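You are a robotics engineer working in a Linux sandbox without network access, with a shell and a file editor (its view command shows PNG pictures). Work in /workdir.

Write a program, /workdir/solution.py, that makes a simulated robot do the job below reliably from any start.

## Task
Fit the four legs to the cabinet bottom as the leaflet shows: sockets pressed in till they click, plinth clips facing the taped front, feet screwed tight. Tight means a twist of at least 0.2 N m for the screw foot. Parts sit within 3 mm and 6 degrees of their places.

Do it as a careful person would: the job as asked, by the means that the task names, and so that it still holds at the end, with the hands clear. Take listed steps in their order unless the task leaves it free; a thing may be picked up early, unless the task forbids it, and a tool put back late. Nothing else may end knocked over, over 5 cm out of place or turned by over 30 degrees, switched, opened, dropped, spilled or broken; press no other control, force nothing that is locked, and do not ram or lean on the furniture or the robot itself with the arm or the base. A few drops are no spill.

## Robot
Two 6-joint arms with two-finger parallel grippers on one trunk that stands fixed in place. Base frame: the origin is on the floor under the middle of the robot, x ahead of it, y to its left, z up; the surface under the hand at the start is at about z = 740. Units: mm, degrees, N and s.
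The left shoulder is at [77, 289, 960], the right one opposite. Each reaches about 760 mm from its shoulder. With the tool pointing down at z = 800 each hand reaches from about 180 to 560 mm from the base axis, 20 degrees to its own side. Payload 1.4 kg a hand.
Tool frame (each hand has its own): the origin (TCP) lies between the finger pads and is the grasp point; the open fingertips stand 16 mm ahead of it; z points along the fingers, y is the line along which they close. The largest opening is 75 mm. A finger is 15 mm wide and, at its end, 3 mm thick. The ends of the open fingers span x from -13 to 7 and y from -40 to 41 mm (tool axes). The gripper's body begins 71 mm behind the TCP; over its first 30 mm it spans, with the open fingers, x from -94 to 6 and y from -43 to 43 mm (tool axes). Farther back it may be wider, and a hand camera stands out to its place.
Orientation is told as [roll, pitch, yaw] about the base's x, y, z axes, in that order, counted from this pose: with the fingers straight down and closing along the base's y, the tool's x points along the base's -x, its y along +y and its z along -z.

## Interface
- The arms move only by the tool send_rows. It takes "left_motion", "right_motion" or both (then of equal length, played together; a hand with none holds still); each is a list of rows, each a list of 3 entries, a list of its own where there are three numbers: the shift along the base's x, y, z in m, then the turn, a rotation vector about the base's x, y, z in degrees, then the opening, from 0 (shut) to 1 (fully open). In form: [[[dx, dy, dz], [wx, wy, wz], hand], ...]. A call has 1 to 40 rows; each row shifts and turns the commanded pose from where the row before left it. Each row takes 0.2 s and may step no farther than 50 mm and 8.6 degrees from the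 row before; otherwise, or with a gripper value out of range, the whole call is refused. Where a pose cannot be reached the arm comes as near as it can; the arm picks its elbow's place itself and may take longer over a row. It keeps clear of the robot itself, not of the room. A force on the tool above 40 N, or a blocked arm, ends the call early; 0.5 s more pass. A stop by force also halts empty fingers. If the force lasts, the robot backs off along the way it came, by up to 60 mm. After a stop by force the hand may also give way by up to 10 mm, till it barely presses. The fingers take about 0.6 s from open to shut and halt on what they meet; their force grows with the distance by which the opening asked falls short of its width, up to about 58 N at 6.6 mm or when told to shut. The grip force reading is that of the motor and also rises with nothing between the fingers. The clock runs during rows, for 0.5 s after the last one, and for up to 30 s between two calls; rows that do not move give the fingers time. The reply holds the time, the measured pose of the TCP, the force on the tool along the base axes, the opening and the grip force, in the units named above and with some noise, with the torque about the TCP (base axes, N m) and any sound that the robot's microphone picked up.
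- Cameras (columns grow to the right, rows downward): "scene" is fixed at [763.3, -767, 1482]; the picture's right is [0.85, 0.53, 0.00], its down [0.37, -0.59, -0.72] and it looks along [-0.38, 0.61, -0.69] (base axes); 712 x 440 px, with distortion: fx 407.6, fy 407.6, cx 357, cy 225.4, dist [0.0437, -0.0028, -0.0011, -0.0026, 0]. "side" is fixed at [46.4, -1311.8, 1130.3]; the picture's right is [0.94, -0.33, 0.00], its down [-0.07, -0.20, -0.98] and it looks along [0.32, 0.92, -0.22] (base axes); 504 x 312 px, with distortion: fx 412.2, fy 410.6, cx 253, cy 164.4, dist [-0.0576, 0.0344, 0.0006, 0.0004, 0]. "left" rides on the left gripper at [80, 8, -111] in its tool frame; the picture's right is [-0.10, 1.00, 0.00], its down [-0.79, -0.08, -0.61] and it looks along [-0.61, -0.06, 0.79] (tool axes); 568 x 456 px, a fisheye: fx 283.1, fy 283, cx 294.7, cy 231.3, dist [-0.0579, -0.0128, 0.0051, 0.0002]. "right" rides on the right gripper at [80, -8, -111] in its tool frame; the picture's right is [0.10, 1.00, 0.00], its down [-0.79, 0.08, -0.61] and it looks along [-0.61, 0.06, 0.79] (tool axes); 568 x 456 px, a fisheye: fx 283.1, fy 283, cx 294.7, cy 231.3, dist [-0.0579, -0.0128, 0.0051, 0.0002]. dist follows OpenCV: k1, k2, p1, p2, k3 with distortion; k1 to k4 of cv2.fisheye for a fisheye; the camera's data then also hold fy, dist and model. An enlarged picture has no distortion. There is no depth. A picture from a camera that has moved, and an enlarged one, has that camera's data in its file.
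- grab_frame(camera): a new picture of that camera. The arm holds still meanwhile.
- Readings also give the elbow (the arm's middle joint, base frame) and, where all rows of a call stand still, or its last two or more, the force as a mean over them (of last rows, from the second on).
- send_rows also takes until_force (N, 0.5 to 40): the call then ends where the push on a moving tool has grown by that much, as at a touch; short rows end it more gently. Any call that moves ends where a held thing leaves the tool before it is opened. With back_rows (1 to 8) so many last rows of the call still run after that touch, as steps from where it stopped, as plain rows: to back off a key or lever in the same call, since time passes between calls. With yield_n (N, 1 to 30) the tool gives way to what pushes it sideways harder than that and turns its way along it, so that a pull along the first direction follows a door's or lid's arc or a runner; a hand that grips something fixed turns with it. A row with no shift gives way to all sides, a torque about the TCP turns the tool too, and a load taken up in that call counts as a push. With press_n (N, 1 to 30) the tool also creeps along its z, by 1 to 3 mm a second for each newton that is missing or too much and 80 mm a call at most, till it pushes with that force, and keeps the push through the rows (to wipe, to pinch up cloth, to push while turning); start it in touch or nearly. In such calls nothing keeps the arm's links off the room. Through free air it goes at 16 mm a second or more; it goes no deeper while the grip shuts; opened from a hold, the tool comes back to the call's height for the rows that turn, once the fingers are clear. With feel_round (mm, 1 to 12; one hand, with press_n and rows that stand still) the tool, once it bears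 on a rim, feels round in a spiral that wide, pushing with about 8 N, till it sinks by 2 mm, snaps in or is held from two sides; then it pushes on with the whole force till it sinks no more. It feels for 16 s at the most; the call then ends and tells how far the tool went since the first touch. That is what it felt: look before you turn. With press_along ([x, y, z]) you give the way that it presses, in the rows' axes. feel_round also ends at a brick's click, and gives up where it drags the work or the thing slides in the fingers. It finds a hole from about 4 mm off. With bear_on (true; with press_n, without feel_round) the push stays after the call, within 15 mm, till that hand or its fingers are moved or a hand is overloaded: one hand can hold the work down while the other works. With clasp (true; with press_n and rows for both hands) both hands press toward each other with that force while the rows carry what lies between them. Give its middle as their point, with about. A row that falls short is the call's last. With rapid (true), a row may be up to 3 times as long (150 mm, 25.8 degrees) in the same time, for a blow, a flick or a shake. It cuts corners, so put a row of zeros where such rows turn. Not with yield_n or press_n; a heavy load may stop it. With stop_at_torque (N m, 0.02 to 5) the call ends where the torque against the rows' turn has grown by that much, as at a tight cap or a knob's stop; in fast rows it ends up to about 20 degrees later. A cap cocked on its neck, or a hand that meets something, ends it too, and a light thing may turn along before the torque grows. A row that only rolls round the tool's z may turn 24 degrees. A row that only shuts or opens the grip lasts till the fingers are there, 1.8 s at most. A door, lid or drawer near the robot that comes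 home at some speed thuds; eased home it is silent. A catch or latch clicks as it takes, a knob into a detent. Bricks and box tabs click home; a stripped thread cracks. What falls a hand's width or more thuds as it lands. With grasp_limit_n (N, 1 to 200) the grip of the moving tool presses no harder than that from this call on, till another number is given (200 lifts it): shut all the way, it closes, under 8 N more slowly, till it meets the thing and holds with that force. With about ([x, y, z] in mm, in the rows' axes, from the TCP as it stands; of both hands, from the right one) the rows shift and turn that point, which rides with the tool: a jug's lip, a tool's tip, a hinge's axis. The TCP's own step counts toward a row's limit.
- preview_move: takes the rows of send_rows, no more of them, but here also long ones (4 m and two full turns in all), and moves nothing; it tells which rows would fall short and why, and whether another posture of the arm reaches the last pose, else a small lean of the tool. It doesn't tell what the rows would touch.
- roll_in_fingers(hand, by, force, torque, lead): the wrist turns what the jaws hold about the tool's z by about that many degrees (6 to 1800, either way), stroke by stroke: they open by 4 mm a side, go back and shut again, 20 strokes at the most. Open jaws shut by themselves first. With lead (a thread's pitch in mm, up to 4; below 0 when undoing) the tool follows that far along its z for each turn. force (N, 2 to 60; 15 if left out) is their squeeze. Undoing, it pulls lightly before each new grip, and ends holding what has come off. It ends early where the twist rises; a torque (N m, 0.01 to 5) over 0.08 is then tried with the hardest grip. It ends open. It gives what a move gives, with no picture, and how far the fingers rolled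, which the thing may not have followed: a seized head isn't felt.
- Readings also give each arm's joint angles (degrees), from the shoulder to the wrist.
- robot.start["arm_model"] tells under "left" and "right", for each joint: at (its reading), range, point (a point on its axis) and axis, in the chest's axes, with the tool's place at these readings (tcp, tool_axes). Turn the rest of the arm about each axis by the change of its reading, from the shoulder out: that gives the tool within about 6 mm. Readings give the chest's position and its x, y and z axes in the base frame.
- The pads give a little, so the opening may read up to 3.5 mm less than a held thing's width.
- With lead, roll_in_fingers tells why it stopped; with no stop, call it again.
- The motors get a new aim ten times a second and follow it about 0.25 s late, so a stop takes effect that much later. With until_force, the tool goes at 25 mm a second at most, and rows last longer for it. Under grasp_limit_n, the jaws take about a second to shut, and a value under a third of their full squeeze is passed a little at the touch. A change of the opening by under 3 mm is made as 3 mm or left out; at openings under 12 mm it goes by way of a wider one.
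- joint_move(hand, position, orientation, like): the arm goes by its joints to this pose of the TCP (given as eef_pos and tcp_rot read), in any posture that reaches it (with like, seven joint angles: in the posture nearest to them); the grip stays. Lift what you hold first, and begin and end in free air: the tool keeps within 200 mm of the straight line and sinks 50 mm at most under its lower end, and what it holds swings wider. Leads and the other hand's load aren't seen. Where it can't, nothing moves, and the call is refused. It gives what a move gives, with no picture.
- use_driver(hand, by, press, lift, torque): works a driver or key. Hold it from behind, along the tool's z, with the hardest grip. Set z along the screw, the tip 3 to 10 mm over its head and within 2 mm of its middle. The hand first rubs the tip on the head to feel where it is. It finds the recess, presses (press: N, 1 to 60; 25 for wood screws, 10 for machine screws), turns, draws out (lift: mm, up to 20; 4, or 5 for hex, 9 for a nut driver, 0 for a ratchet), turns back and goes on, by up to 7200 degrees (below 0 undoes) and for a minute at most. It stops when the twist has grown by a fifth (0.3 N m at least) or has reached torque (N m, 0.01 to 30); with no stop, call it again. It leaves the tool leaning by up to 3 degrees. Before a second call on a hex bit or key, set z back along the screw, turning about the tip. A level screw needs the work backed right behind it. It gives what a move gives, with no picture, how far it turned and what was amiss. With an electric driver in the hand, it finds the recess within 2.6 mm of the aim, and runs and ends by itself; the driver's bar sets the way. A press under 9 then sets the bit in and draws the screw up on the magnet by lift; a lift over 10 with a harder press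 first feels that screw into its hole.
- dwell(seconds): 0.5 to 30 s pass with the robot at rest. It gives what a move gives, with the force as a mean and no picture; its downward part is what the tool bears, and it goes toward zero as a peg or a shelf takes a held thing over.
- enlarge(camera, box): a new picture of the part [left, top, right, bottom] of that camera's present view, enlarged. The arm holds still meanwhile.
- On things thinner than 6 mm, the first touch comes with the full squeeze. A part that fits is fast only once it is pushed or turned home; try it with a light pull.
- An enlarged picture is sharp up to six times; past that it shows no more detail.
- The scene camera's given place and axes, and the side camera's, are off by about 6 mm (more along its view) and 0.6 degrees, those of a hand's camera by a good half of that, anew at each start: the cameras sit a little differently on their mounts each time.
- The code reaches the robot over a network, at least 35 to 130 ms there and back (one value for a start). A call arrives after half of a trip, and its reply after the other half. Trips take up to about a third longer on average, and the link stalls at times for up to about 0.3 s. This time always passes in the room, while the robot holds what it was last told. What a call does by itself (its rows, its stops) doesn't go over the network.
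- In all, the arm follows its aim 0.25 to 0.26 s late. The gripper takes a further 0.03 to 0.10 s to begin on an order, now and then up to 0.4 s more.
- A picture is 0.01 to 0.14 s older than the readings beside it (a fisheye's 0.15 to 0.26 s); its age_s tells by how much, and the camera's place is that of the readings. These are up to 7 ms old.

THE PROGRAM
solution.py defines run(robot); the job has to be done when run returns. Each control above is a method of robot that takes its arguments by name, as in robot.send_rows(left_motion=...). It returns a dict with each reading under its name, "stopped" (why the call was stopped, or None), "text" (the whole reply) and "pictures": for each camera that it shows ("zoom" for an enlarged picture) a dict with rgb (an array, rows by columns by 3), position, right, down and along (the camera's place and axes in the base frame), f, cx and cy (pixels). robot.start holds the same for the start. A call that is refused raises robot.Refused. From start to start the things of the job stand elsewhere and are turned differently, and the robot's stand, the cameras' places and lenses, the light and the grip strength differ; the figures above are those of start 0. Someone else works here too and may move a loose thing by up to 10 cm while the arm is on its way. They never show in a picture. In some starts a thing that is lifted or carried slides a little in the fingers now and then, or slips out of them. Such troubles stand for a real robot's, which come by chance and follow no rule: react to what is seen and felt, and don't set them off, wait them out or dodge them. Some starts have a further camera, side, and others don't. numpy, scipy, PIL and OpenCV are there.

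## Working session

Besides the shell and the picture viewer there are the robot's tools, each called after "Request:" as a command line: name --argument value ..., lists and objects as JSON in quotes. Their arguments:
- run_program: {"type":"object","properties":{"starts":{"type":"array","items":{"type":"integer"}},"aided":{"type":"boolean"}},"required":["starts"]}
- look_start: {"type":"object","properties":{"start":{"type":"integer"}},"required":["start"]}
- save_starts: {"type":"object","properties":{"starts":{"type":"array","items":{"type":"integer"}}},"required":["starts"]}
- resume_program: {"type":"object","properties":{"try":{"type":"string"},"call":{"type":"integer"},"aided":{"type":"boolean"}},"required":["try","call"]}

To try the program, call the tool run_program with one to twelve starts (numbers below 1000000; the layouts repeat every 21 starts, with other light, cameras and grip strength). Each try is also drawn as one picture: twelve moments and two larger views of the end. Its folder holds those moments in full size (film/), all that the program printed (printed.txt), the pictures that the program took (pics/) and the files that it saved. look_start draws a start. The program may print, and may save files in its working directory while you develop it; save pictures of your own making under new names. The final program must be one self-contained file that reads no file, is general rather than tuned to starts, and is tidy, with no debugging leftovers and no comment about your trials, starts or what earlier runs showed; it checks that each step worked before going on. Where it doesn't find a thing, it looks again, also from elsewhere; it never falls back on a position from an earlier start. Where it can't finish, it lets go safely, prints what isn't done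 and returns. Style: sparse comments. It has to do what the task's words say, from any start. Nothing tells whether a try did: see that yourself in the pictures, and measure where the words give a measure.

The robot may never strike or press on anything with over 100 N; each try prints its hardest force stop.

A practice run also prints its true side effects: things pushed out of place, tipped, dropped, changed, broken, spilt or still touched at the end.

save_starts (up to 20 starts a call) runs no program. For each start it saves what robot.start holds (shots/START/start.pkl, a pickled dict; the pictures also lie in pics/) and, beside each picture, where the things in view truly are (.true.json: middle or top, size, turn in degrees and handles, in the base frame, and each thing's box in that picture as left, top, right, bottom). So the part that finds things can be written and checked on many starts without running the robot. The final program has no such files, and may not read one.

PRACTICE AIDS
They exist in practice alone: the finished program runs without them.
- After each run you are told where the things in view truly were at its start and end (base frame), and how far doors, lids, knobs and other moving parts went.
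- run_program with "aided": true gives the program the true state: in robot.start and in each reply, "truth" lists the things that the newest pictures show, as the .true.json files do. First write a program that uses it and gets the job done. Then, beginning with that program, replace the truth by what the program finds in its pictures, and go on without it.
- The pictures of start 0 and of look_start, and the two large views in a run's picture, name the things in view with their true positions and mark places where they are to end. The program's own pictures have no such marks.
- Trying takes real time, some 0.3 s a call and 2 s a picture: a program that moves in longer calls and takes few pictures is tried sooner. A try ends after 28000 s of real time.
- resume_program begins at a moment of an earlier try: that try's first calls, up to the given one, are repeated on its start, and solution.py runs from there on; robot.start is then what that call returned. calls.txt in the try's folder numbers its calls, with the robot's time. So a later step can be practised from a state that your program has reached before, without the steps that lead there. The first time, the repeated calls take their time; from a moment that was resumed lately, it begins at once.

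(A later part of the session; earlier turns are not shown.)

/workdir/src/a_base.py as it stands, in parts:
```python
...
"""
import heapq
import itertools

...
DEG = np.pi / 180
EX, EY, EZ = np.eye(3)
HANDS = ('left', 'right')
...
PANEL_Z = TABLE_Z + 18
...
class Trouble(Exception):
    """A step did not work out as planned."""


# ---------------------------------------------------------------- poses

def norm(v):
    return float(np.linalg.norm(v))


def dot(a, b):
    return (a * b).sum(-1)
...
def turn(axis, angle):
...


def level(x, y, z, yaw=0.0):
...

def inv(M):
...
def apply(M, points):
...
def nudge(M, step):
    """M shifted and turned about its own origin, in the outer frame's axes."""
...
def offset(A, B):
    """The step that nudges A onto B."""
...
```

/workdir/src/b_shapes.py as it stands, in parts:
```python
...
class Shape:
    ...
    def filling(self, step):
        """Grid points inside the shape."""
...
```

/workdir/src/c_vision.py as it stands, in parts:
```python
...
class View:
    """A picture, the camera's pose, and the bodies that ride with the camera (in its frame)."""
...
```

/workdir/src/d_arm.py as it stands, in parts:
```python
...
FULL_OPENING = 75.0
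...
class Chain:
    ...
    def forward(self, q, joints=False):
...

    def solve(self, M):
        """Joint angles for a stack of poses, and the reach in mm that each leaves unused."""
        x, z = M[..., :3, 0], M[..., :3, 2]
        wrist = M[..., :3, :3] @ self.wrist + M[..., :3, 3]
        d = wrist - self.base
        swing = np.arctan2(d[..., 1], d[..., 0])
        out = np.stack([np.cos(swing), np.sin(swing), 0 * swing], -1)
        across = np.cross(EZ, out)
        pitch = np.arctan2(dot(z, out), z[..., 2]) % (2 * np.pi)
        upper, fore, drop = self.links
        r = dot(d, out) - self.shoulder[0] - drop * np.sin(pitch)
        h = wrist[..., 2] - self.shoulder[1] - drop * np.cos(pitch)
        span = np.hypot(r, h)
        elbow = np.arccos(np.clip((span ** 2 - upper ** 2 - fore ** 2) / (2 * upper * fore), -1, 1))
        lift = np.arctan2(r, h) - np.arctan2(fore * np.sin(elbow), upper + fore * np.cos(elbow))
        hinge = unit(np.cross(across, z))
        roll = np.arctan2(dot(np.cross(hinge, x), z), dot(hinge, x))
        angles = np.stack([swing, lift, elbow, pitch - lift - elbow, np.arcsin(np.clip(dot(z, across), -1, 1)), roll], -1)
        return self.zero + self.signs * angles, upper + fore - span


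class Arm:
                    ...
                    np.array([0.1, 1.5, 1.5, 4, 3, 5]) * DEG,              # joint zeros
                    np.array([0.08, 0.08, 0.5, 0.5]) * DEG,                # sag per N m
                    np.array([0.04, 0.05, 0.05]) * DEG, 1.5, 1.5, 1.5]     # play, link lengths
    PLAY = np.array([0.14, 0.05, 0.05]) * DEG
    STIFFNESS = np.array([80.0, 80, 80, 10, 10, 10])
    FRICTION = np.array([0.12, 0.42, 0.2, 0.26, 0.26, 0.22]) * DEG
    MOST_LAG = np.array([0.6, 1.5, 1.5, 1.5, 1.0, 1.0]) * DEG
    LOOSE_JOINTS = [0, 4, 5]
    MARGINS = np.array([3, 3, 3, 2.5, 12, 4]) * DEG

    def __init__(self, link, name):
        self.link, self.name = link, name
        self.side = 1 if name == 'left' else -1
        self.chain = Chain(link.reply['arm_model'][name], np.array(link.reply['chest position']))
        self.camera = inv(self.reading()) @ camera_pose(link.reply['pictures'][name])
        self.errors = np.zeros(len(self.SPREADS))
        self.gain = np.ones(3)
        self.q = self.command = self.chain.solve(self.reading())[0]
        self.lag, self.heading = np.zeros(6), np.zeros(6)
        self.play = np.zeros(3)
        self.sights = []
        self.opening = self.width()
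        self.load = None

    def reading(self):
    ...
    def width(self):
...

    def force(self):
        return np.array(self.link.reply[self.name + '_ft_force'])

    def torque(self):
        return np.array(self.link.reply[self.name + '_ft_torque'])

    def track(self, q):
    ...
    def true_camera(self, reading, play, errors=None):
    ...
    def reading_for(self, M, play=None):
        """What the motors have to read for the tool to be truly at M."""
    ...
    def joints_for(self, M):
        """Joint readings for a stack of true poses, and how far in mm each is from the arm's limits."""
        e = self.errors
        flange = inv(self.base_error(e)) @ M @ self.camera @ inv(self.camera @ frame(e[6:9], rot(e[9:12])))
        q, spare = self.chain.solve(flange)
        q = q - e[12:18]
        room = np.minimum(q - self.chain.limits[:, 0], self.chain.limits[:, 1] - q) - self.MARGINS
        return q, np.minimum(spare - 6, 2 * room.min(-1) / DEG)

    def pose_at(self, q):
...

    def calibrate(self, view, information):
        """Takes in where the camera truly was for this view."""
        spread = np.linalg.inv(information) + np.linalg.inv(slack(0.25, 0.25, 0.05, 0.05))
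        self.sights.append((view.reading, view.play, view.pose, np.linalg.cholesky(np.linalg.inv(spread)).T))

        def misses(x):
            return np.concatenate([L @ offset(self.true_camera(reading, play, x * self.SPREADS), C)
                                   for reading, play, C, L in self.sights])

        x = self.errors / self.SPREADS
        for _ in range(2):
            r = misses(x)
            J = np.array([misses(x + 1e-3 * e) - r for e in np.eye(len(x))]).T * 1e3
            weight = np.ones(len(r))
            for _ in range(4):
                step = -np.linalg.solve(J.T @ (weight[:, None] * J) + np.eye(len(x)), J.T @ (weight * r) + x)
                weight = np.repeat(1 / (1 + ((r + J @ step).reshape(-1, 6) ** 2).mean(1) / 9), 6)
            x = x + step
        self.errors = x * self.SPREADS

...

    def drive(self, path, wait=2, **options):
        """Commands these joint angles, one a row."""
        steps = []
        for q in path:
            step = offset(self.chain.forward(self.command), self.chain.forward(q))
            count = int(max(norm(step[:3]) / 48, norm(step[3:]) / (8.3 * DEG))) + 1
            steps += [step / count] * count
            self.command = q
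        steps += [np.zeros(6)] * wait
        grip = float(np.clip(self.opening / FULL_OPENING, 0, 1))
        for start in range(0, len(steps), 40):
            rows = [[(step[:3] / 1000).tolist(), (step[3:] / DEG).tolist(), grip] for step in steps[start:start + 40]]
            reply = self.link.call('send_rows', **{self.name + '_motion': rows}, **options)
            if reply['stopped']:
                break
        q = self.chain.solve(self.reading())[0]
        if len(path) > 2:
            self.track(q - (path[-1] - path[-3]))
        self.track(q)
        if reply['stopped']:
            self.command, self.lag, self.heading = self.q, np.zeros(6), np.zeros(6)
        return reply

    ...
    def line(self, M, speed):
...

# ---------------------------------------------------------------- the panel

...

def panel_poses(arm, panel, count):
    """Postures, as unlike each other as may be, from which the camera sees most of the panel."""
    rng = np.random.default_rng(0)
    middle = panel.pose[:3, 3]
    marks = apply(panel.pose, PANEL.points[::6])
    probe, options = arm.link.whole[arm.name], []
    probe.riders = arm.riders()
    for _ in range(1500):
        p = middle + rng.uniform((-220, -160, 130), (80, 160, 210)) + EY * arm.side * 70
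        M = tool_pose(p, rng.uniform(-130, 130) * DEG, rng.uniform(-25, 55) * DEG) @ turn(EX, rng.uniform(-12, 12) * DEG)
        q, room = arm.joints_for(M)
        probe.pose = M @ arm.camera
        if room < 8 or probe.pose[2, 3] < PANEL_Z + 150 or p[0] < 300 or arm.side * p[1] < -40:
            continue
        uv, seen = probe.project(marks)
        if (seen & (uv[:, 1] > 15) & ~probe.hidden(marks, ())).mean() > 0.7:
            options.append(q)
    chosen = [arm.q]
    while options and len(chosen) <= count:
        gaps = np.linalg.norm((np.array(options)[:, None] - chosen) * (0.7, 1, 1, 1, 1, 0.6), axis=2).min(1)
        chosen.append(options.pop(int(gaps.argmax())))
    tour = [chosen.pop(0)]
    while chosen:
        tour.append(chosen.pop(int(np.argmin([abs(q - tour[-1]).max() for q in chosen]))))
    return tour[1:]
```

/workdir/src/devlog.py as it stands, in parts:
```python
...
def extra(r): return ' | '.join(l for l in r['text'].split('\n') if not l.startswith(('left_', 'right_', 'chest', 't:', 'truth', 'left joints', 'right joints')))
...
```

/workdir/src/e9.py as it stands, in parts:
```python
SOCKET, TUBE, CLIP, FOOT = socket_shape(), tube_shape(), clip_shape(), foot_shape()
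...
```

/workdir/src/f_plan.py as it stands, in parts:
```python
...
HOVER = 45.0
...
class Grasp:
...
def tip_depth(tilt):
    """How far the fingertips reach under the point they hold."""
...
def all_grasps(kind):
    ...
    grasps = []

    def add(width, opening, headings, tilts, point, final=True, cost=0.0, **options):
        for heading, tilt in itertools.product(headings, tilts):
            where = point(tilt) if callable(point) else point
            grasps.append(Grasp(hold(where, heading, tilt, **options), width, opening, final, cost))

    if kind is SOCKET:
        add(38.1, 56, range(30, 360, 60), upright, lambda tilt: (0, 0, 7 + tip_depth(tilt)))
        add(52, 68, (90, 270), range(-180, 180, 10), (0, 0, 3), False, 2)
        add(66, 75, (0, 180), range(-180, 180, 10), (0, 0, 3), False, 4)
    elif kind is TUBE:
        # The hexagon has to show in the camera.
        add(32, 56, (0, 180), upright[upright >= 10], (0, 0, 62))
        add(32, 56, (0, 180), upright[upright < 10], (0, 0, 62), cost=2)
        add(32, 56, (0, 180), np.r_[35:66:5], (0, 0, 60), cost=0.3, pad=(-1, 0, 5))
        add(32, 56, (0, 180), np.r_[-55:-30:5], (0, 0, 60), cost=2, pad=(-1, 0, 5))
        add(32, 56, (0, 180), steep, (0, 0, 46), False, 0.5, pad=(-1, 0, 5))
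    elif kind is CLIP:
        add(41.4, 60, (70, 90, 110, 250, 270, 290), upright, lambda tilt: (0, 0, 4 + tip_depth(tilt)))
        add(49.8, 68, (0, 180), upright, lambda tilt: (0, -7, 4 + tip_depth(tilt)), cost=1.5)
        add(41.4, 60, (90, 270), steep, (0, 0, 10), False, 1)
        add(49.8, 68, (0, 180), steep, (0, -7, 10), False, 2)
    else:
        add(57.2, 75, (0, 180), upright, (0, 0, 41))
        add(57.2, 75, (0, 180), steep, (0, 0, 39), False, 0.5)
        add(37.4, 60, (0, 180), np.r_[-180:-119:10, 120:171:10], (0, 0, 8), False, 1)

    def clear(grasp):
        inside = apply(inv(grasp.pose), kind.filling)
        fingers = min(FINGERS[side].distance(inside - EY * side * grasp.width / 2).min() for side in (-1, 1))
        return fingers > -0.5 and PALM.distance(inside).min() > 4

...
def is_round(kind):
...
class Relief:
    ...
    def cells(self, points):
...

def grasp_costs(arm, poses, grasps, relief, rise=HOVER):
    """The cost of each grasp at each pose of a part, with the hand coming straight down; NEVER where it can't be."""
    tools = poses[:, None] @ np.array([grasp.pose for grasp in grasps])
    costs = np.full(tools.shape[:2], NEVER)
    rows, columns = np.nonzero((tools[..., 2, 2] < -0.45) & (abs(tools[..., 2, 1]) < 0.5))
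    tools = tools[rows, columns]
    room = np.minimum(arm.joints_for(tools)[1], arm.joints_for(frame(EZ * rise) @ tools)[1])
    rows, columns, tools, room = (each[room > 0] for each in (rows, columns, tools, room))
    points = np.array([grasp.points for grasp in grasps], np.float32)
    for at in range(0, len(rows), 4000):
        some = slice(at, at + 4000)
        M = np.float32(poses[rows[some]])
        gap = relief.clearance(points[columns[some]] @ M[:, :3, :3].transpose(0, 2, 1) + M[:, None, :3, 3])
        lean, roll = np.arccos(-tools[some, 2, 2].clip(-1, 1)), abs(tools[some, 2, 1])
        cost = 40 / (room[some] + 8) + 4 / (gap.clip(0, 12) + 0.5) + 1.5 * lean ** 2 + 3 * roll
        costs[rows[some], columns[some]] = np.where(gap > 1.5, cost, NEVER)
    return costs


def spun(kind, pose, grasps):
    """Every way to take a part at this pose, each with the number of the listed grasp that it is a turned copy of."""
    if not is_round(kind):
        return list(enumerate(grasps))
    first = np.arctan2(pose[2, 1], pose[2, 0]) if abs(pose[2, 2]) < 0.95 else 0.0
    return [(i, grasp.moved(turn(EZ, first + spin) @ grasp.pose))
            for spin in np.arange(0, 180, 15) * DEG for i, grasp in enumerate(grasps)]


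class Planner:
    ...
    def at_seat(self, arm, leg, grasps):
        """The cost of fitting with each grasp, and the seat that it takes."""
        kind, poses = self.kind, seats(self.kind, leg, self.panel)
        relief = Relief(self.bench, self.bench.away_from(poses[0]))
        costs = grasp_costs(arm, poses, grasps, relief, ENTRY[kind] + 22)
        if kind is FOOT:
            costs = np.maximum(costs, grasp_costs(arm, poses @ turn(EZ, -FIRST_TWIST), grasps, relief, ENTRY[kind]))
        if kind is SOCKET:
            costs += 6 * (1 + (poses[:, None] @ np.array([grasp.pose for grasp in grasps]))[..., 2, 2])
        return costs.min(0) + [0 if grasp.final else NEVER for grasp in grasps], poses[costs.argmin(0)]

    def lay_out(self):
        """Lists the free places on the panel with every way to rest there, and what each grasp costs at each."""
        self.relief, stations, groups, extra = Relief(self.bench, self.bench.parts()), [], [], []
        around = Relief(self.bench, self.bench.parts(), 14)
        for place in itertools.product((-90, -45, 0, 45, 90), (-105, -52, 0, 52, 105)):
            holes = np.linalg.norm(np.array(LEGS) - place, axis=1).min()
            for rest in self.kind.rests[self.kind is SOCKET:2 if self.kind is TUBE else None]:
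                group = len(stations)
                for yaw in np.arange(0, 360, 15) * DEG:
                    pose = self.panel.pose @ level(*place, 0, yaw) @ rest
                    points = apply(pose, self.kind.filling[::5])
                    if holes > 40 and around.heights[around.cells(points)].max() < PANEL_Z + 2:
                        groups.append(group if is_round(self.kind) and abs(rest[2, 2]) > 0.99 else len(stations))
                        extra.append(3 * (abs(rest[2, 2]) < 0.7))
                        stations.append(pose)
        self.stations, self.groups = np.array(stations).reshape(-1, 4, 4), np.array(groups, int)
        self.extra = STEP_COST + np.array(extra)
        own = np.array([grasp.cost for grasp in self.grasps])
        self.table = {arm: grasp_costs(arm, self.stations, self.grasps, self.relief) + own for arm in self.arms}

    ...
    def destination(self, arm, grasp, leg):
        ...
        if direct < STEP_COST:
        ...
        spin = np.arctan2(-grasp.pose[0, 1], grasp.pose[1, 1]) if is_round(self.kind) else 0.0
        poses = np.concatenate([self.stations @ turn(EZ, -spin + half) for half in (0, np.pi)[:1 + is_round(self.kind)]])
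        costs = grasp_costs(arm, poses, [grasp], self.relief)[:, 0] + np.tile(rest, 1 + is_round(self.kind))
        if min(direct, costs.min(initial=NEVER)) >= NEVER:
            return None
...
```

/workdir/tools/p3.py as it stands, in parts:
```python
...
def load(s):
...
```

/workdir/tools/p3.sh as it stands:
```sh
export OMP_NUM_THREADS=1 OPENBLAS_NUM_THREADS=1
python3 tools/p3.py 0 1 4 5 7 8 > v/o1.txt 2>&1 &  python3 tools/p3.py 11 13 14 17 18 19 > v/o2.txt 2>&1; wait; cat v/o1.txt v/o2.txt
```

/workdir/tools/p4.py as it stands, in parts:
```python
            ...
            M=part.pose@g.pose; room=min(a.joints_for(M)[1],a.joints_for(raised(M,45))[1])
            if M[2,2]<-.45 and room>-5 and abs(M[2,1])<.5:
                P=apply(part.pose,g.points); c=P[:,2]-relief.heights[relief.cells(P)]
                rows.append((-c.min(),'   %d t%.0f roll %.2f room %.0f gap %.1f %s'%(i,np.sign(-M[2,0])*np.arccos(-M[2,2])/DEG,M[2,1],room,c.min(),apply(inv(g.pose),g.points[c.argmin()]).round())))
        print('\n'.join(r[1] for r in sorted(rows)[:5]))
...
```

```bash
cd /workdir; python3 - <<'E'
p='src/f_plan.py'; s=open(p).read()
s=s.replace("""lambda tilt: (0, 0, 7 + tip_depth(tilt)))
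""","""lambda tilt: (0, 0, 7 + tip_depth(tilt)))
        add(38.1, 56, range(30, 360, 60), np.r_[65:101:5], (0, 0, 18), False, 0.5)
""")
a=s.index("    elif kind is TUBE:"); b=s.index("    elif kind is CLIP:")
s=s[:a]+s[a:b].replace("(0, 180)","[0]")+s[b:]
a=s.index("        add(57.2, 75"); b=s.index("    def clear(grasp)")
s=s[:a]+s[a:b].replace("(0, 180)","[0]")+s[b:]
s=s.replace("for spin in np.arange(0, 180, 15) * DEG for i, grasp","for spin in np.arange(0, 360, 15) * DEG for i, grasp")
s=s.replace("""                group = len(stations)
                for yaw in np.arange(0, 360, 15) * DEG:
                    pose = self.panel.pose @ level(*place, 0, yaw) @ rest
                    points = apply(pose, self.kind.filling[::5])
                    if holes > 40 and around.heights[around.cells(points)].max() < PANEL_Z + 2:
                        groups.append(group if is_round(self.kind) and abs(rest[2, 2]) > 0.99 else len(stations))
                        extra.append(3 * (abs(rest[2, 2]) < 0.7))
                        stations.append(pose)
""","""                upright = abs(rest[2, 2]) > 0.99
                spins = np.arange(0, 360, 15 if upright else 180) * DEG if is_round(self.kind) else [0.0]
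                for yaw in [0.0] if is_round(self.kind) and upright else np.arange(0, 360, 15) * DEG:
                    pose = self.panel.pose @ level(*place, 0, yaw) @ rest
                    points = apply(pose, self.kind.filling[::5])
                    if holes > 40 and around.heights[around.cells(points)].max() < PANEL_Z + 2:
                        groups += [len(stations)] * len(spins)
                        extra += [3 * (abs(rest[2, 2]) < 0.7)] * len(spins)
                        stations += [pose @ turn(EZ, spin) for spin in spins]
""")
s=s.replace("""        poses = np.concatenate([self.stations @ turn(EZ, -spin + half) for half in (0, np.pi)[:1 + is_round(self.kind)]])
        costs = grasp_costs(arm, poses, [grasp], self.relief)[:, 0] + np.tile(rest, 1 + is_round(self.kind))
""","""        poses = self.stations @ turn(EZ, -spin)
        costs = grasp_costs(arm, poses, [grasp], self.relief)[:, 0] + rest
""")
open(p,'w').write(s)
E
time bash tools/p3.sh
```

```text
0 panel [455.  20.] 172 steps 16 7s
  tube (620,-324,89°) [r t30 r43 > t30 r111 90°] [l t-35 r37 > t55 r56]; (638,-254,89°) [r t35 r47 > t35 r93 90°] [l t-30 r59 > t60 r95]
1 panel [470. -45.] -96 steps 14 3s

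4 panel [450. -30.] -80 steps 14 3s

5 panel [505.  50.] -76 steps 14 5s

7 panel [545.  -5.] -88 steps 17 11s
  socket (515,375,0°) [l t-6 r65 > t19 r123 23°] [r t50 r117 > t45 r33]
  tube (704,-258,89°) [r t45 r26 > t45 r40 90°] [l t-35 r15 > t55 r66]
  foot (491,-412,0°) [r t21 r118 > t20 r82 0°] [l t50 r104 > t50 r54]
8 panel [465.  60.] 8 steps 15 5s
  clip (351,422,0°) [l t15 r111 > t15 r85 0°] [r t50 r106 > t50 r34]; (364,328,0°) [l t29 r37 > t30 r46 w49]
11 panel [520.  55.] -96 steps 14 5s
  clip (392,299,0°) [l t15 r81 > t15 r90 w49]
13 panel [535.  35.] -100 steps 15 8s
  foot (669,-321,72°) [r t42 r51 > t41 r74 73°] [l t-39 r19 > t35 r132]
14 panel [385.  20.] 88 steps 14 4s

17 panel [540.  10.] -92 steps 15 10s
  socket (542,272,0°) [l t21 r63 > t-11 r69 23°] [r t27 r128 > t45 r29]; (701,366,21°) NONE
  foot (532,-451,0°) [r t25 r108 > t25 r100 0°] [l t50 r99 > t50 r47]
18 panel [525. -65.] -92 steps 15 5s
  socket (482,321,0°) [l t20 r100 > t-11 r73 23°] [r t18 r90 > t35 r29]
19 panel [425.  -5.] -176 steps 15 6s
  tube (594,-232,90°) [r t25 r55 > t25 r110 90°] [l t-35 r70 > t55 r38]
  clip (297,371,0°) [l t25 r59 > t25 r86 w49]
real	0m39.282s
user	1m13.008s
sys	0m1.515s
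```

```bash
cd /workdir; sed -i 's/rows.append((-c.min(),/rows.append((-min(c.min(),room),/; s/room>-5 and abs(M\[2,1\])<.5/room>-25 and abs(M[2,1])<.7/; s/\[:5\]/[:12]/' tools/p4.py; python3 tools/p4.py 17; ls runs/006_start17/pics | tail -30
```

```text
17 leaflet [788.  13.] -5
[701.91 366.36 763.25] [0.34 0.13 0.93] 740.4823103650091
   170 t49 roll -0.23 room -4 gap -11.9 [  90.  -23. -102.]
   179 t50 roll 0.13 room -11 gap -15.5 [ 106.   23. -124.]
   246 t45 roll -0.23 room -15 gap -14.2 [  90.  -23. -102.]
   171 t54 roll -0.23 room 14 gap -23.6 [  90.  -23. -102.]
   114 t45 roll -0.23 room -24 gap 3.6 [  90.  -23. -102.]
   180 t55 roll 0.13 room 5 gap -29.7 [ 106.   23. -124.]
   172 t59 roll -0.23 room 30 gap -37.1 [ 106.  -23. -124.]
   247 t54 roll -0.23 room 20 gap -37.6 [  90.  -23. -102.]
   181 t60 roll 0.13 room 20 gap -43.9 [ 106.   23. -124.]
2016 [1000013. 1000013. 1000013.] [12.67 12.67 12.68]
055_right.json
055_right.png
058_right.json
058_right.png
060_right.json
060_right.png
063_right.json
063_right.png
065_right.json
065_right.png
068_right.json
068_right.png
070_right.json
070_right.png
073_right.json
073_right.png
075_right.json
075_right.png
078_right.json
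078_right.png
080_right.json
080_right.png
083_right.json
083_right.png
085_right.json
085_right.png
087_right.json
087_right.png
090_right.json
090_right.png
```

```bash
cd /workdir; python3 - <<'E'
p='src/f_plan.py'; s=open(p).read()
s=s.replace("""        add(38.1, 56, range(30, 360, 60), upright, lambda tilt: (0, 0, 7 + tip_depth(tilt)))
        add(38.1, 56, range(30, 360, 60), np.r_[65:101:5], (0, 0, 18), False, 0.5)
""","""        add(38.1, 56, range(30, 360, 60), np.r_[-50:101:5], lambda tilt: (0, 0, 7 + tip_depth(tilt)))
        add(38.1, 56, range(30, 360, 60), np.r_[37:91:3], (0, 0, 22), cost=1.0, pad=(-1, 0, 7))
""")
s=s.replace("def grasp_costs(arm, poses, grasps, relief, rise=HOVER):","def grasp_costs(arm, poses, grasps, relief, rise=15):")
s=s.replace("ENTRY[kind] + 22)","ENTRY[kind] + 12)")
open(p,'w').write(s)
E
time bash tools/p3.sh
```

```text
0 panel [455.  20.] 172 steps 16 7s
  tube (620,-324,89°) [r t30 r43 > t30 r133 90°] [l t-35 r44 > t55 r56]; (638,-254,89°) [r t35 r47 > t35 r93 90°] [l t-30 r59 > t60 r95]
1 panel [470. -45.] -96 steps 14 4s

4 panel [450. -30.] -80 steps 14 3s

5 panel [505.  50.] -76 steps 14 4s

7 panel [545.  -5.] -88 steps 17 12s
  socket (515,375,0°) [l t-6 r65 > t19 r104 23°] [r t31 r129 > t50 r13]
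  tube (704,-258,89°) [r t45 r26 > t45 r40 90°] [l t-35 r15 > t55 r66]
  foot (491,-412,0°) [r t21 r118 > t20 r82 0°] [l t45 r109 > t45 r35]
8 panel [465.  60.] 8 steps 15 7s
  clip (351,422,0°) [l t10 r110 > t10 r75 0°] [r t50 r106 > t50 r34]; (364,328,0°) [l t29 r37 > t30 r46 w49]
11 panel [520.  55.] -96 steps 14 5s
  clip (392,299,0°) [l t10 r86 > t10 r76 w49]
13 panel [535.  35.] -100 steps 15 8s
  foot (669,-321,72°) [r t42 r51 > t41 r74 73°] [l t-39 r19 > t35 r132]
14 panel [385.  20.] 88 steps 14 3s

17 panel [540.  10.] -92 steps 17 13s
  socket (542,272,0°) [l t21 r63 > t-11 r69 23°] [r t27 r128 > t45 r29]; (701,366,21°) [l t53 r2 > t53 r46 23°] [r t-19 r67 > t5 r66]
  foot (532,-451,0°) [r t20 r86 > t20 r78 0°] [l t50 r99 > t50 r47]
18 panel [525. -65.] -92 steps 15 7s
  socket (482,321,0°) [l t15 r92 > t-13 r76 23°] [r t18 r90 > t35 r29]
19 panel [425.  -5.] -176 steps 15 6s
  tube (594,-232,90°) [r t25 r55 > t25 r110 90°] [l t-35 r70 > t55 r38]
  clip (297,371,0°) [l t20 r62 > t20 r67 w49]
real	0m44.554s
user	1m20.307s
sys	0m1.608s
```

```bash
cd /workdir; cp -r src /tmp/src_before_job; python3 - <<'E'
p='src/a_base.py'; s=open(p).read()
s=s.replace("import heapq\n","")
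s=s.replace('''    """A step did not work out as planned."""
''','''    """A step did not work out as planned."""


class Lost(Trouble):
    """A part is no longer where it was last known to be."""

    def __init__(self, message, place):
        super().__init__(message)
        self.place = place
''')
open(p,'w').write(s)

p='src/d_arm.py'; s=open(p).read()
s=s.replace('''    def solve(self, M):
        """Joint angles for a stack of poses, and the reach in mm that each leaves unused."""''','''    def solve(self, M, bend=0.0):
        """Joint angles for a stack of poses, with the elbow bent at least so far, and the reach in mm left unused."""''')
s=s.replace("(2 * upper * fore), -1, 1))","(2 * upper * fore), -1, np.cos(bend)))")
s=s.replace("q, spare = self.chain.solve(flange)","q, spare = self.chain.solve(flange, 15 * DEG)")
s=s.replace('''        self.errors = np.zeros(len(self.SPREADS))
        self.gain = np.ones(3)
        self.q = self.command = self.chain.solve(self.reading())[0]
        self.lag, self.heading = np.zeros(6), np.zeros(6)
        self.play = np.zeros(3)
        self.sights = []
        self.opening = self.width()
        self.load = None
''','''        self.errors, self.sights, self.gain = np.zeros(len(self.SPREADS)), [], np.ones(3)
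        self.q = self.aim = self.command = self.chain.solve(self.reading())[0]
        self.lag, self.heading, self.play = np.zeros(6), np.zeros(6), np.zeros(3)
        self.rows, self.trail = [], []
        self.opening = FULL_OPENING
        self.load = self.grasp = None
''')
s=s.replace("""    MARGINS = np.array([3, 3, 3, 2.5, 12, 4]) * DEG
""","""    MARGINS = np.array([3, 3, 3, 2.5, 12, 4]) * DEG
    MOST_WRIST_TORQUE = 2.0
""")
s=s.replace('''    def force(self):
        return np.array(self.link.reply[self.name + '_ft_force'])

    def torque(self):
        return np.array(self.link.reply[self.name + '_ft_torque'])
''','''    def twist(self):
        """The torque with which the work resists a clockwise turn."""
        return self.link.reply[self.name + '_ft_torque'][2]
''')
s=s.replace('''    def calibrate(self, view, information):
        """Takes in where the camera truly was for this view."""''','''    def within_reach(self, M):
        q, room = self.joints_for(M)
        return M if room > 0 else self.pose_at(q)

    def held(self):
        """The load's pose in tool axes."""
        return self.camera @ self.load.pose

    def carrying(self, pose):
        """The tool's pose that brings the load to this one."""
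        return pose @ inv(self.held())

    def misfit(self):
        return np.median([norm(offset(self.true_camera(reading, play), C)[:3]) for reading, play, C, _ in self.sights])

    def calibrate(self, view, information):
        """Takes in where the camera truly was for this view."""''')
a=s.index("    def drive(self, path"); b=s.index("# ---------------------------------------------------------------- the panel")
s=s[:a]+'''    def queue(self, commands, wait=0):
        """Adds rows that command these joint angles, then rows that stand still. Nothing moves before send."""
        steps = []
        for q in commands:
            step = offset(self.chain.forward(self.command), self.chain.forward(q))
            count = int(max(norm(step[:3]) / 48, norm(step[3:]) / (8.4 * DEG))) + 1
            steps += [step / count] * count
            self.command = q
            self.trail.append(q)
        self.rows += [[(step[:3] / 1000).tolist(), (step[3:] / DEG).tolist(), self.opening / FULL_OPENING]
                      for step in steps + [np.zeros(6)] * wait]
        return self

    def send(self, wait=1, free=True, **options):
        """Plays the queued rows and tells whether they were stopped; free means that they end touching nothing."""
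        rows, trail, stopped = self.queue([], wait).rows, self.trail, None
        self.rows, self.trail = [], []
        while rows and not stopped:
            stopped = self.link.call('send_rows', **{self.name + '_motion': rows[:40]}, **options)['stopped']
            rows = rows[40:]
        self.aim = self.chain.solve(self.reading())[0]
        if len(trail) > 2:
            self.track(self.aim - (trail[-1] - trail[-3]))
        self.track(self.aim)
        if stopped:
            self.command, self.lag, self.heading = self.q, np.zeros(6), np.zeros(6)
        elif free:
            self.lag = np.clip(self.command - self.q, -self.MOST_LAG, self.MOST_LAG)
        if self.load and self.width() < self.grasp.width - 12:
            self.load = None
            raise Lost('it slipped out of the fingers', self.pose()[:3, 3])
        if stopped and free:
            raise Trouble(stopped)
        return bool(stopped)

    def follow(self, path, force=None, point=None):
        """Queues these joint readings, leading each joint by its friction and by what a force takes."""
        for q in path:
            heading = np.clip(self.heading + (q - self.aim) / (0.08 * DEG), -1, 1)
            self.lag = self.lag + self.FRICTION * (heading - self.heading)
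            self.heading, self.aim = heading, q
            self.queue([q + self.lag + (0 if force is None else self.lead(q, force, point))])
        return self

    def sweep(self, path):
        """Queues a smooth move through a list of joint readings."""
        path = np.array([self.aim, *path])
        dense = np.vstack([np.linspace(a, b, 3, endpoint=False) for a, b in zip(path, path[1:])] + [path[-1:]])
        poses = [self.chain.forward(q) for q in dense]
        gaps = [offset(a, b) for a, b in zip(poses, poses[1:])]
        length = np.r_[0, np.cumsum([max(norm(g[:3]) / 42, norm(g[3:]) / (7.6 * DEG), 1e-6) for g in gaps])]
        count = int(length[-1] + 2.6)
        speed = np.minimum(1, np.minimum(np.arange(count) + 1, count - np.arange(count)) / 2.5)
        marks = np.cumsum(speed) / speed.sum() * length[-1]
        return self.follow(np.array([np.interp(marks, length, column) for column in dense.T]).T)

    def glide(self, M, speed=12.0):
        """Queues a straight move of the tool to M, at about speed mm a row."""
        start = self.chain.forward(self.aim)
        step = offset(start, self.reading_for(self.within_reach(M)))
        count = int(max(norm(step[:3]) / speed, norm(step[3:]) / (5 * DEG))) + 1
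        return self.follow(self.chain.solve(np.array([nudge(start, step * (i + 1) / count) for i in range(count)]))[0])

    def jacobian(self, q, point):
        """How a point of the tool moves, and the tool turns, with each joint."""
        M, P, A = self.chain.forward(q, True)
        return np.c_[np.cross(A, apply(M, point) - P), A].T

    def settle(self, M, point=(0, 0, 0), within=0.5, tries=8):
        """Corrects until this point of the tool is where M has it."""
        for _ in range(tries):
            now = self.pose()
            miss, twist = apply(M, point) - apply(now, point), offset(now, M)[3:]
            straight = norm(twist) < 0.8 * DEG
            if norm(miss[:2]) < within and abs(miss[2]) < 1.5 and straight:
                return
            J = self.jacobian(self.q, point)
            step = np.r_[np.linalg.solve(J[:3, :3], miss), 0, 0, 0] if straight else np.linalg.solve(J, np.r_[miss, twist])
            step[abs(step) * np.linalg.norm(J[:3] + 100 * J[3:], axis=0) < 0.25] = 0
            self.follow([self.q + step * min(1, 3 * DEG / (abs(step).max() + 1e-9))]).send(2)

    def lead(self, q, force, point, twist=0.0):
        """How far the joints must be led for this point of the tool to push with a force (N) and a twist (N m).

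        Where that would be too much for the wrist, the push is slanted toward the fingers' line.
        """
        J = self.jacobian(q, point)
        lever, force = J[:3, 3] / 1000, np.array(force, float)
        excess = lever @ force - np.clip(lever @ force, -self.MOST_WRIST_TORQUE, self.MOST_WRIST_TORQUE)
        force[:2] -= excess * lever[:2] / (lever[:2] @ lever[:2] + 1e-9)
        return J.T @ np.r_[force / 1000, 0, 0, twist] / self.STIFFNESS

    def bear(self, force, point=(0, 0, 0), twist=0.0, rows=3):
        """Queues a push from where the tool stands."""
        goal = self.aim + self.lag + self.lead(self.aim, force, point, twist)
        return self.queue(np.linspace(self.command, goal, rows + 1)[1:])

    def relax(self):
        return self.bear((0, 0, 0), rows=1 + int(abs(self.command - self.aim).max() / (3 * DEG)))

    def grip(self, width):
        self.opening = width
        return self.queue([], 2)


class Link:
    """The robot, with its newest readings and the sounds heard."""

    def __init__(self, robot):
        self.robot, self.reply, self.heard = robot, robot.start, ''
        self.whole = {name: View(robot.start['pictures'][name], np.eye(4)) for name in HANDS}

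    def call(self, name, **arguments):
        try:
            reply = getattr(self.robot, name)(**arguments)
        except self.robot.Refused as refusal:
            raise Trouble(f'{name} was refused: {refusal}') from refusal
        if 'left_eef_pos' in reply:
            self.reply = reply
        self.heard += str(reply.get('heard') or '')
        return reply


'''+s[b:]
s=s.replace('''def panel_poses(arm, panel, count):''','''def panel_poses(arm, panel, count, clear):''')
s=s.replace("""or p[0] < 300 or arm.side * p[1] < -40:""","""or p[0] < 300 or arm.side * p[1] < -40 or not clear(M):""")
open(p,'w').write(s)
E
python3 - <<'E'
import pickle
D=pickle.load(open('/workdir/runs/010_start0/log.pkl','rb'))
for n,kw,r,t in D['log']:
    if 'heard' in r: print({k:v for k,v in r.items() if k not in('text',)})
E
cat runs/015_start0/dev.txt | cut -c1-200 | head -50
```

```text
{'stopped': None, 't': 189.8, 'left_eef_pos': [371.7, 114.4, 778.0], 'left_tcp_rot': [-0.7, 1.8, -97.8], 'left_ft_force': [1.3, -0.6, 19.3], 'left_mean force': [0.73, 0.3, 18.54], 'left_ft_torque': [-0.19, 0.17, -0.06], 'left_gripper_width': 37.1, 'left_grip_force': 57.6, 'left_joint angles': [37.4, 38.7, 0.0, 101.4, 41.4, 91.3, -60.4], 'left_elbow': [207.0, 188.0, 1166.1], 'right_eef_pos': [318.1, -455.1, 977.9], 'right_tcp_rot': [-0.7, -7.4, -15.8], 'right_ft_force': [0.2, 0.2, -0.2], 'right_mean force': [0.82, 0.11, -0.18], 'right_ft_torque': [-0.04, 0.02, -0.01], 'right_gripper_width': 75.0, 'right_grip_force': 0.1, 'right_joint angles': [-29.6, 8.8, 0.0, 94.8, 69.1, 88.9, -13.7], 'right_elbow': [112.1, -330.0, 1221.1], "left joints allow a turn about the tool's z of": [50.0, -190.0], 'chest position': [-0.3, -0.0, 960.0], 'chest axes': [[1.0, 0.0, 0.0002], [0.0, 1.0, 0.0001], [-0.0002, -0.0001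, 1.0]], 'heard': 'snap'}
{'stopped': None, 't': 247.8, 'left_eef_pos': [551.6, 97.7, 769.0], 'left_tcp_rot': [-0.2, -29.8, -97.2], 'left_ft_force': [-0.8, 0.4, 22.5], 'left_mean force': [-1.68, 2.04, 22.26], 'left_ft_torque': [0.02, 0.29, -0.21], 'left_gripper_width': 50.7, 'left_grip_force': 58.1, 'left_joint angles': [17.6, 69.2, 0.0, 44.9, 60.2, 60.7, -78.1], 'left_elbow': [314.0, 218.9, 1054.0], 'right_eef_pos': [317.8, -454.9, 978.3], 'right_tcp_rot': [-0.6, -7.5, -15.8], 'right_ft_force': [-0.6, 0.6, 0.8], 'right_mean force': [0.64, -0.05, 0.3], 'right_ft_torque': [-0.03, -0.02, 0.02], 'right_gripper_width': 75.0, 'right_grip_force': 0.0, 'right_joint angles': [-29.6, 8.7, 0.0, 94.8, 69.2, 88.8, -13.7], 'right_elbow': [112.1, -330.0, 1221.1], "left joints allow a turn about the tool's z of": [30.0, -30.0], 'chest position': [-0.4, -0.0, 960.0], 'chest axes': [[1.0, 0.0, 0.0004], [0.0, 1.0, 0.0], [-0.0004, 0.0, 1.0]], 'heard': 'snap'}
[(-60, -35), (-45, -24), (-30, -2), (-15, 14), (0, 29), (15, 40), (30, 47), (45, 50), (60, 48), (75, 42), (90, 31), (105, 17), (120, 1), (135, -19), (150, -32), (165, -47)]
panel 0.5254349667137974 [-0.4  -0.12 -0.38 -0.07  0.15  0.01]
stop t611.2 h 55.4 hd 55.3 cmd 0.0 [-0.07 -0.63] F [-0.3 -0.6  0.9] T [0.01 0.01 0.05] w 53.7 58.0 stops so far: 1 | stopped in row 14 (right hand): the torque grew by the amount asked; the commanded 
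step t612.8 h 54.6 hd 54.2 cmd -1.1 [-0.85 -0.59] F [ 0.75 -0.14  3.54] T [-0.01  0.01  0.21] w 53.7 58.3 stops so far: 1
step t614.3 h 54.8 hd 52.4 cmd -1.6 [-0.6  -0.86] F [-0.35 -1.55  2.66] T [0.01 0.01 0.29] w 53.7 57.2 stops so far: 1
step t615.9 h 54.8 hd 50.5 cmd -1.9 [-0.8  -0.53] F [ 0.91 -0.5   2.96] T [-0.03  0.04  0.31] w 53.7 57.7 stops so far: 1
step t617.5 h 54.8 hd 48.2 cmd -1.8 [-0.52 -0.6 ] F [ 0.58 -1.19  1.48] T [ 0.09 -0.03  0.37] w 53.7 58.5 stops so far: 1
step t619.0 h 54.8 hd 46.1 cmd -1.9 [-0.49 -0.68] F [-0.61 -1.85  1.65] T [ 0.03 -0.03  0.36] w 53.7 58.4 stops so far: 1
step t620.6 h 54.6 hd 44.1 cmd -2.1 [-0.13 -1.01] F [1.33 0.68 1.79] T [ 0.02 -0.03  0.41] w 53.7 57.4 stops so far: 1
step t622.2 h 54.4 hd 41.8 cmd -1.9 [-0.49 -0.38] F [-0.1  -2.38  1.85] T [ 0.1  -0.04  0.37] w 53.7 58.0 stops so far: 1
step t623.8 h 54.4 hd 39.9 cmd -2.2 [-0.57 -0.26] F [-0.15 -1.69  1.48] T [ 0.1  -0.04  0.42] w 53.7 58.2 stops so far: 1
step t625.4 h 54.3 hd 38.7 cmd -3.2 [-0.37 -0.43] F [2.17 0.07 2.37] T [0.05 0.03 0.63] w 53.7 58.0 stops so far: 1
panel 0.5118483187366509 [-1.31 -0.92 -0.98 -0.17  0.02 -0.18]
relax t627.2 h 54.9 hd 39.5 cmd -1.1 [ 0.18 -0.43] F [-1.55 -3.44  0.22] T [ 0.11 -0.03  0.38] w 53.7 58.0 stops so far: 1
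undo t629.0 h 55.3 hd 42.4 cmd 0.3 [ 0.12 -0.35] F [-0.67 -0.6  -0.3 ] T [ 0.   -0.03  0.05] w 53.7 58.1 stops so far: 1
undo t630.8 h 55.4 hd 46.2 cmd 0.7 [ 0.03 -0.33] F [0.35 0.85 0.22] T [-0.01 -0.09 -0.05] w 53.7 57.7 stops so far: 1
undo t632.6 h 55.4 hd 50.3 cmd 0.8 [-0.2  -0.34] F [-0.51 -0.07  0.25] T [ 0.   -0.05 -0.05] w 53.7 58.1 stops so far: 1
undo t634.4 h 55.2 hd 53.0 cmd 2.2 [-0.5  -0.08] F [-2.23 -1.43  0.07] T [ 0.03 -0.06 -0.33] w 53.7 57.8 stops so far: 1
undo t636.1 h 55.7 hd 57.3 cmd 2.1 [-0.78  0.52] F [0.08 1.8  0.92] T [-0.08  0.08 -0.31] w 53.7 58.0 stops so far: 1
undo t638.1 h 55.4 hd 61.3 cmd 2.2 [-0.33 -0.03] F [0.01 1.32 0.2 ] T [-0.02 -0.03 -0.33] w 53.7 58.3 stops so far: 1
undo t640.2 h 54.9 hd 65.6 cmd 2.1 [-0.08 -0.59] F [1.84 3.91 1.65] T [ 0.02 -0.09 -0.29] w 53.7 58.3 stops so far: 1
undo t642.2 h 55.3 hd 70.2 cmd 1.7 [-0.25 -0.46] F [0.54 1.99 0.9 ] T [-0.06 -0.04 -0.25] w 53.7 57.6 stops so far: 1
stop t646.8 h 55.5 hd 47.9 cmd 0.0 [-0.24 -0.17] F [-0.6 -0.7  0.8] T [0.05 0.01 0.18] w 53.7 58.0 stops so far: 1 | stopped in row 14 (right hand): the torque grew by the amount asked; the commanded 
step t648.3 h 54.6 hd 46.5 cmd -1.2 [ 0.28 -1.54] F [-1.02 -2.19  2.45] T [ 0.04 -0.01  0.35] w 53.7 57.7 stops so far: 1
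step t649.9 h 54.8 hd 44.7 cmd -1.5 [-0.21 -0.9 ] F [2.16 1.75 2.16] T [ 0.01 -0.02  0.37] w 53.7 58.0 stops so far: 1
step t651.5 h 54.7 hd 42.9 cmd -1.9 [-0.21 -1.07] F [-0.97 -2.11  0.96] T [ 0.07 -0.04  0.4 ] w 53.7 57.7 stops so far: 1
step t653.0 h 54.7 hd 40.4 cmd -1.6 [-0.34 -0.89] F [1.76 0.99 1.88] T [ 0.06 -0.03  0.43] w 53.7 57.8 stops so far: 1
step t654.6 h 54.4 hd 39.3 cmd -2.6 [-0.55 -0.62] F [ 0.2  -1.82  3.48] T [0.11 0.01 0.51] w 53.7 58.2 stops so far: 1
step t656.2 h 54.4 hd 38.1 cmd -3.5 [-0.78 -0.52] F [ 0.96 -1.59  2.62] T [0.01 0.02 0.74] w 53.7 57.9 stops so far: 1
panel 0.5016403467185184 [-1.73 -1.03 -0.71 -0.17  0.01 -0.2 ]
relax t658.0 h 55.1 hd 39.0 cmd -1.2 [-0.13 -0.23] F [-0.05 -1.87  0.38] T [0.1  0.05 0.47] w 53.7 58.3 stops so far: 1
step t659.6 h 54.5 hd 38.5 cmd -3.1 [ 0.35 -1.49] F [-1.6  -3.77  1.56] T [ 0.09 -0.03  0.62] w 53.7 57.7 stops so far: 1
step t661.2 h 54.5 hd 37.3 cmd -4.1 [-0.91 -0.48] F [ 2.05 -0.41  2.46] T [0.17 0.01 0.88] w 53.7 57.6 stops so far: 1
panel 0.5054212513742455 [-1.71 -1.22 -0.66 -0.12 -0.03 -0.25]
relax t663.0 h 55.4 hd 38.7 cmd -1.6 [-0.42 -0.06] F [1.89 0.77 0.57] T [0.13 0.12 0.52] w 53.7 58.3 stops so far: 1
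```

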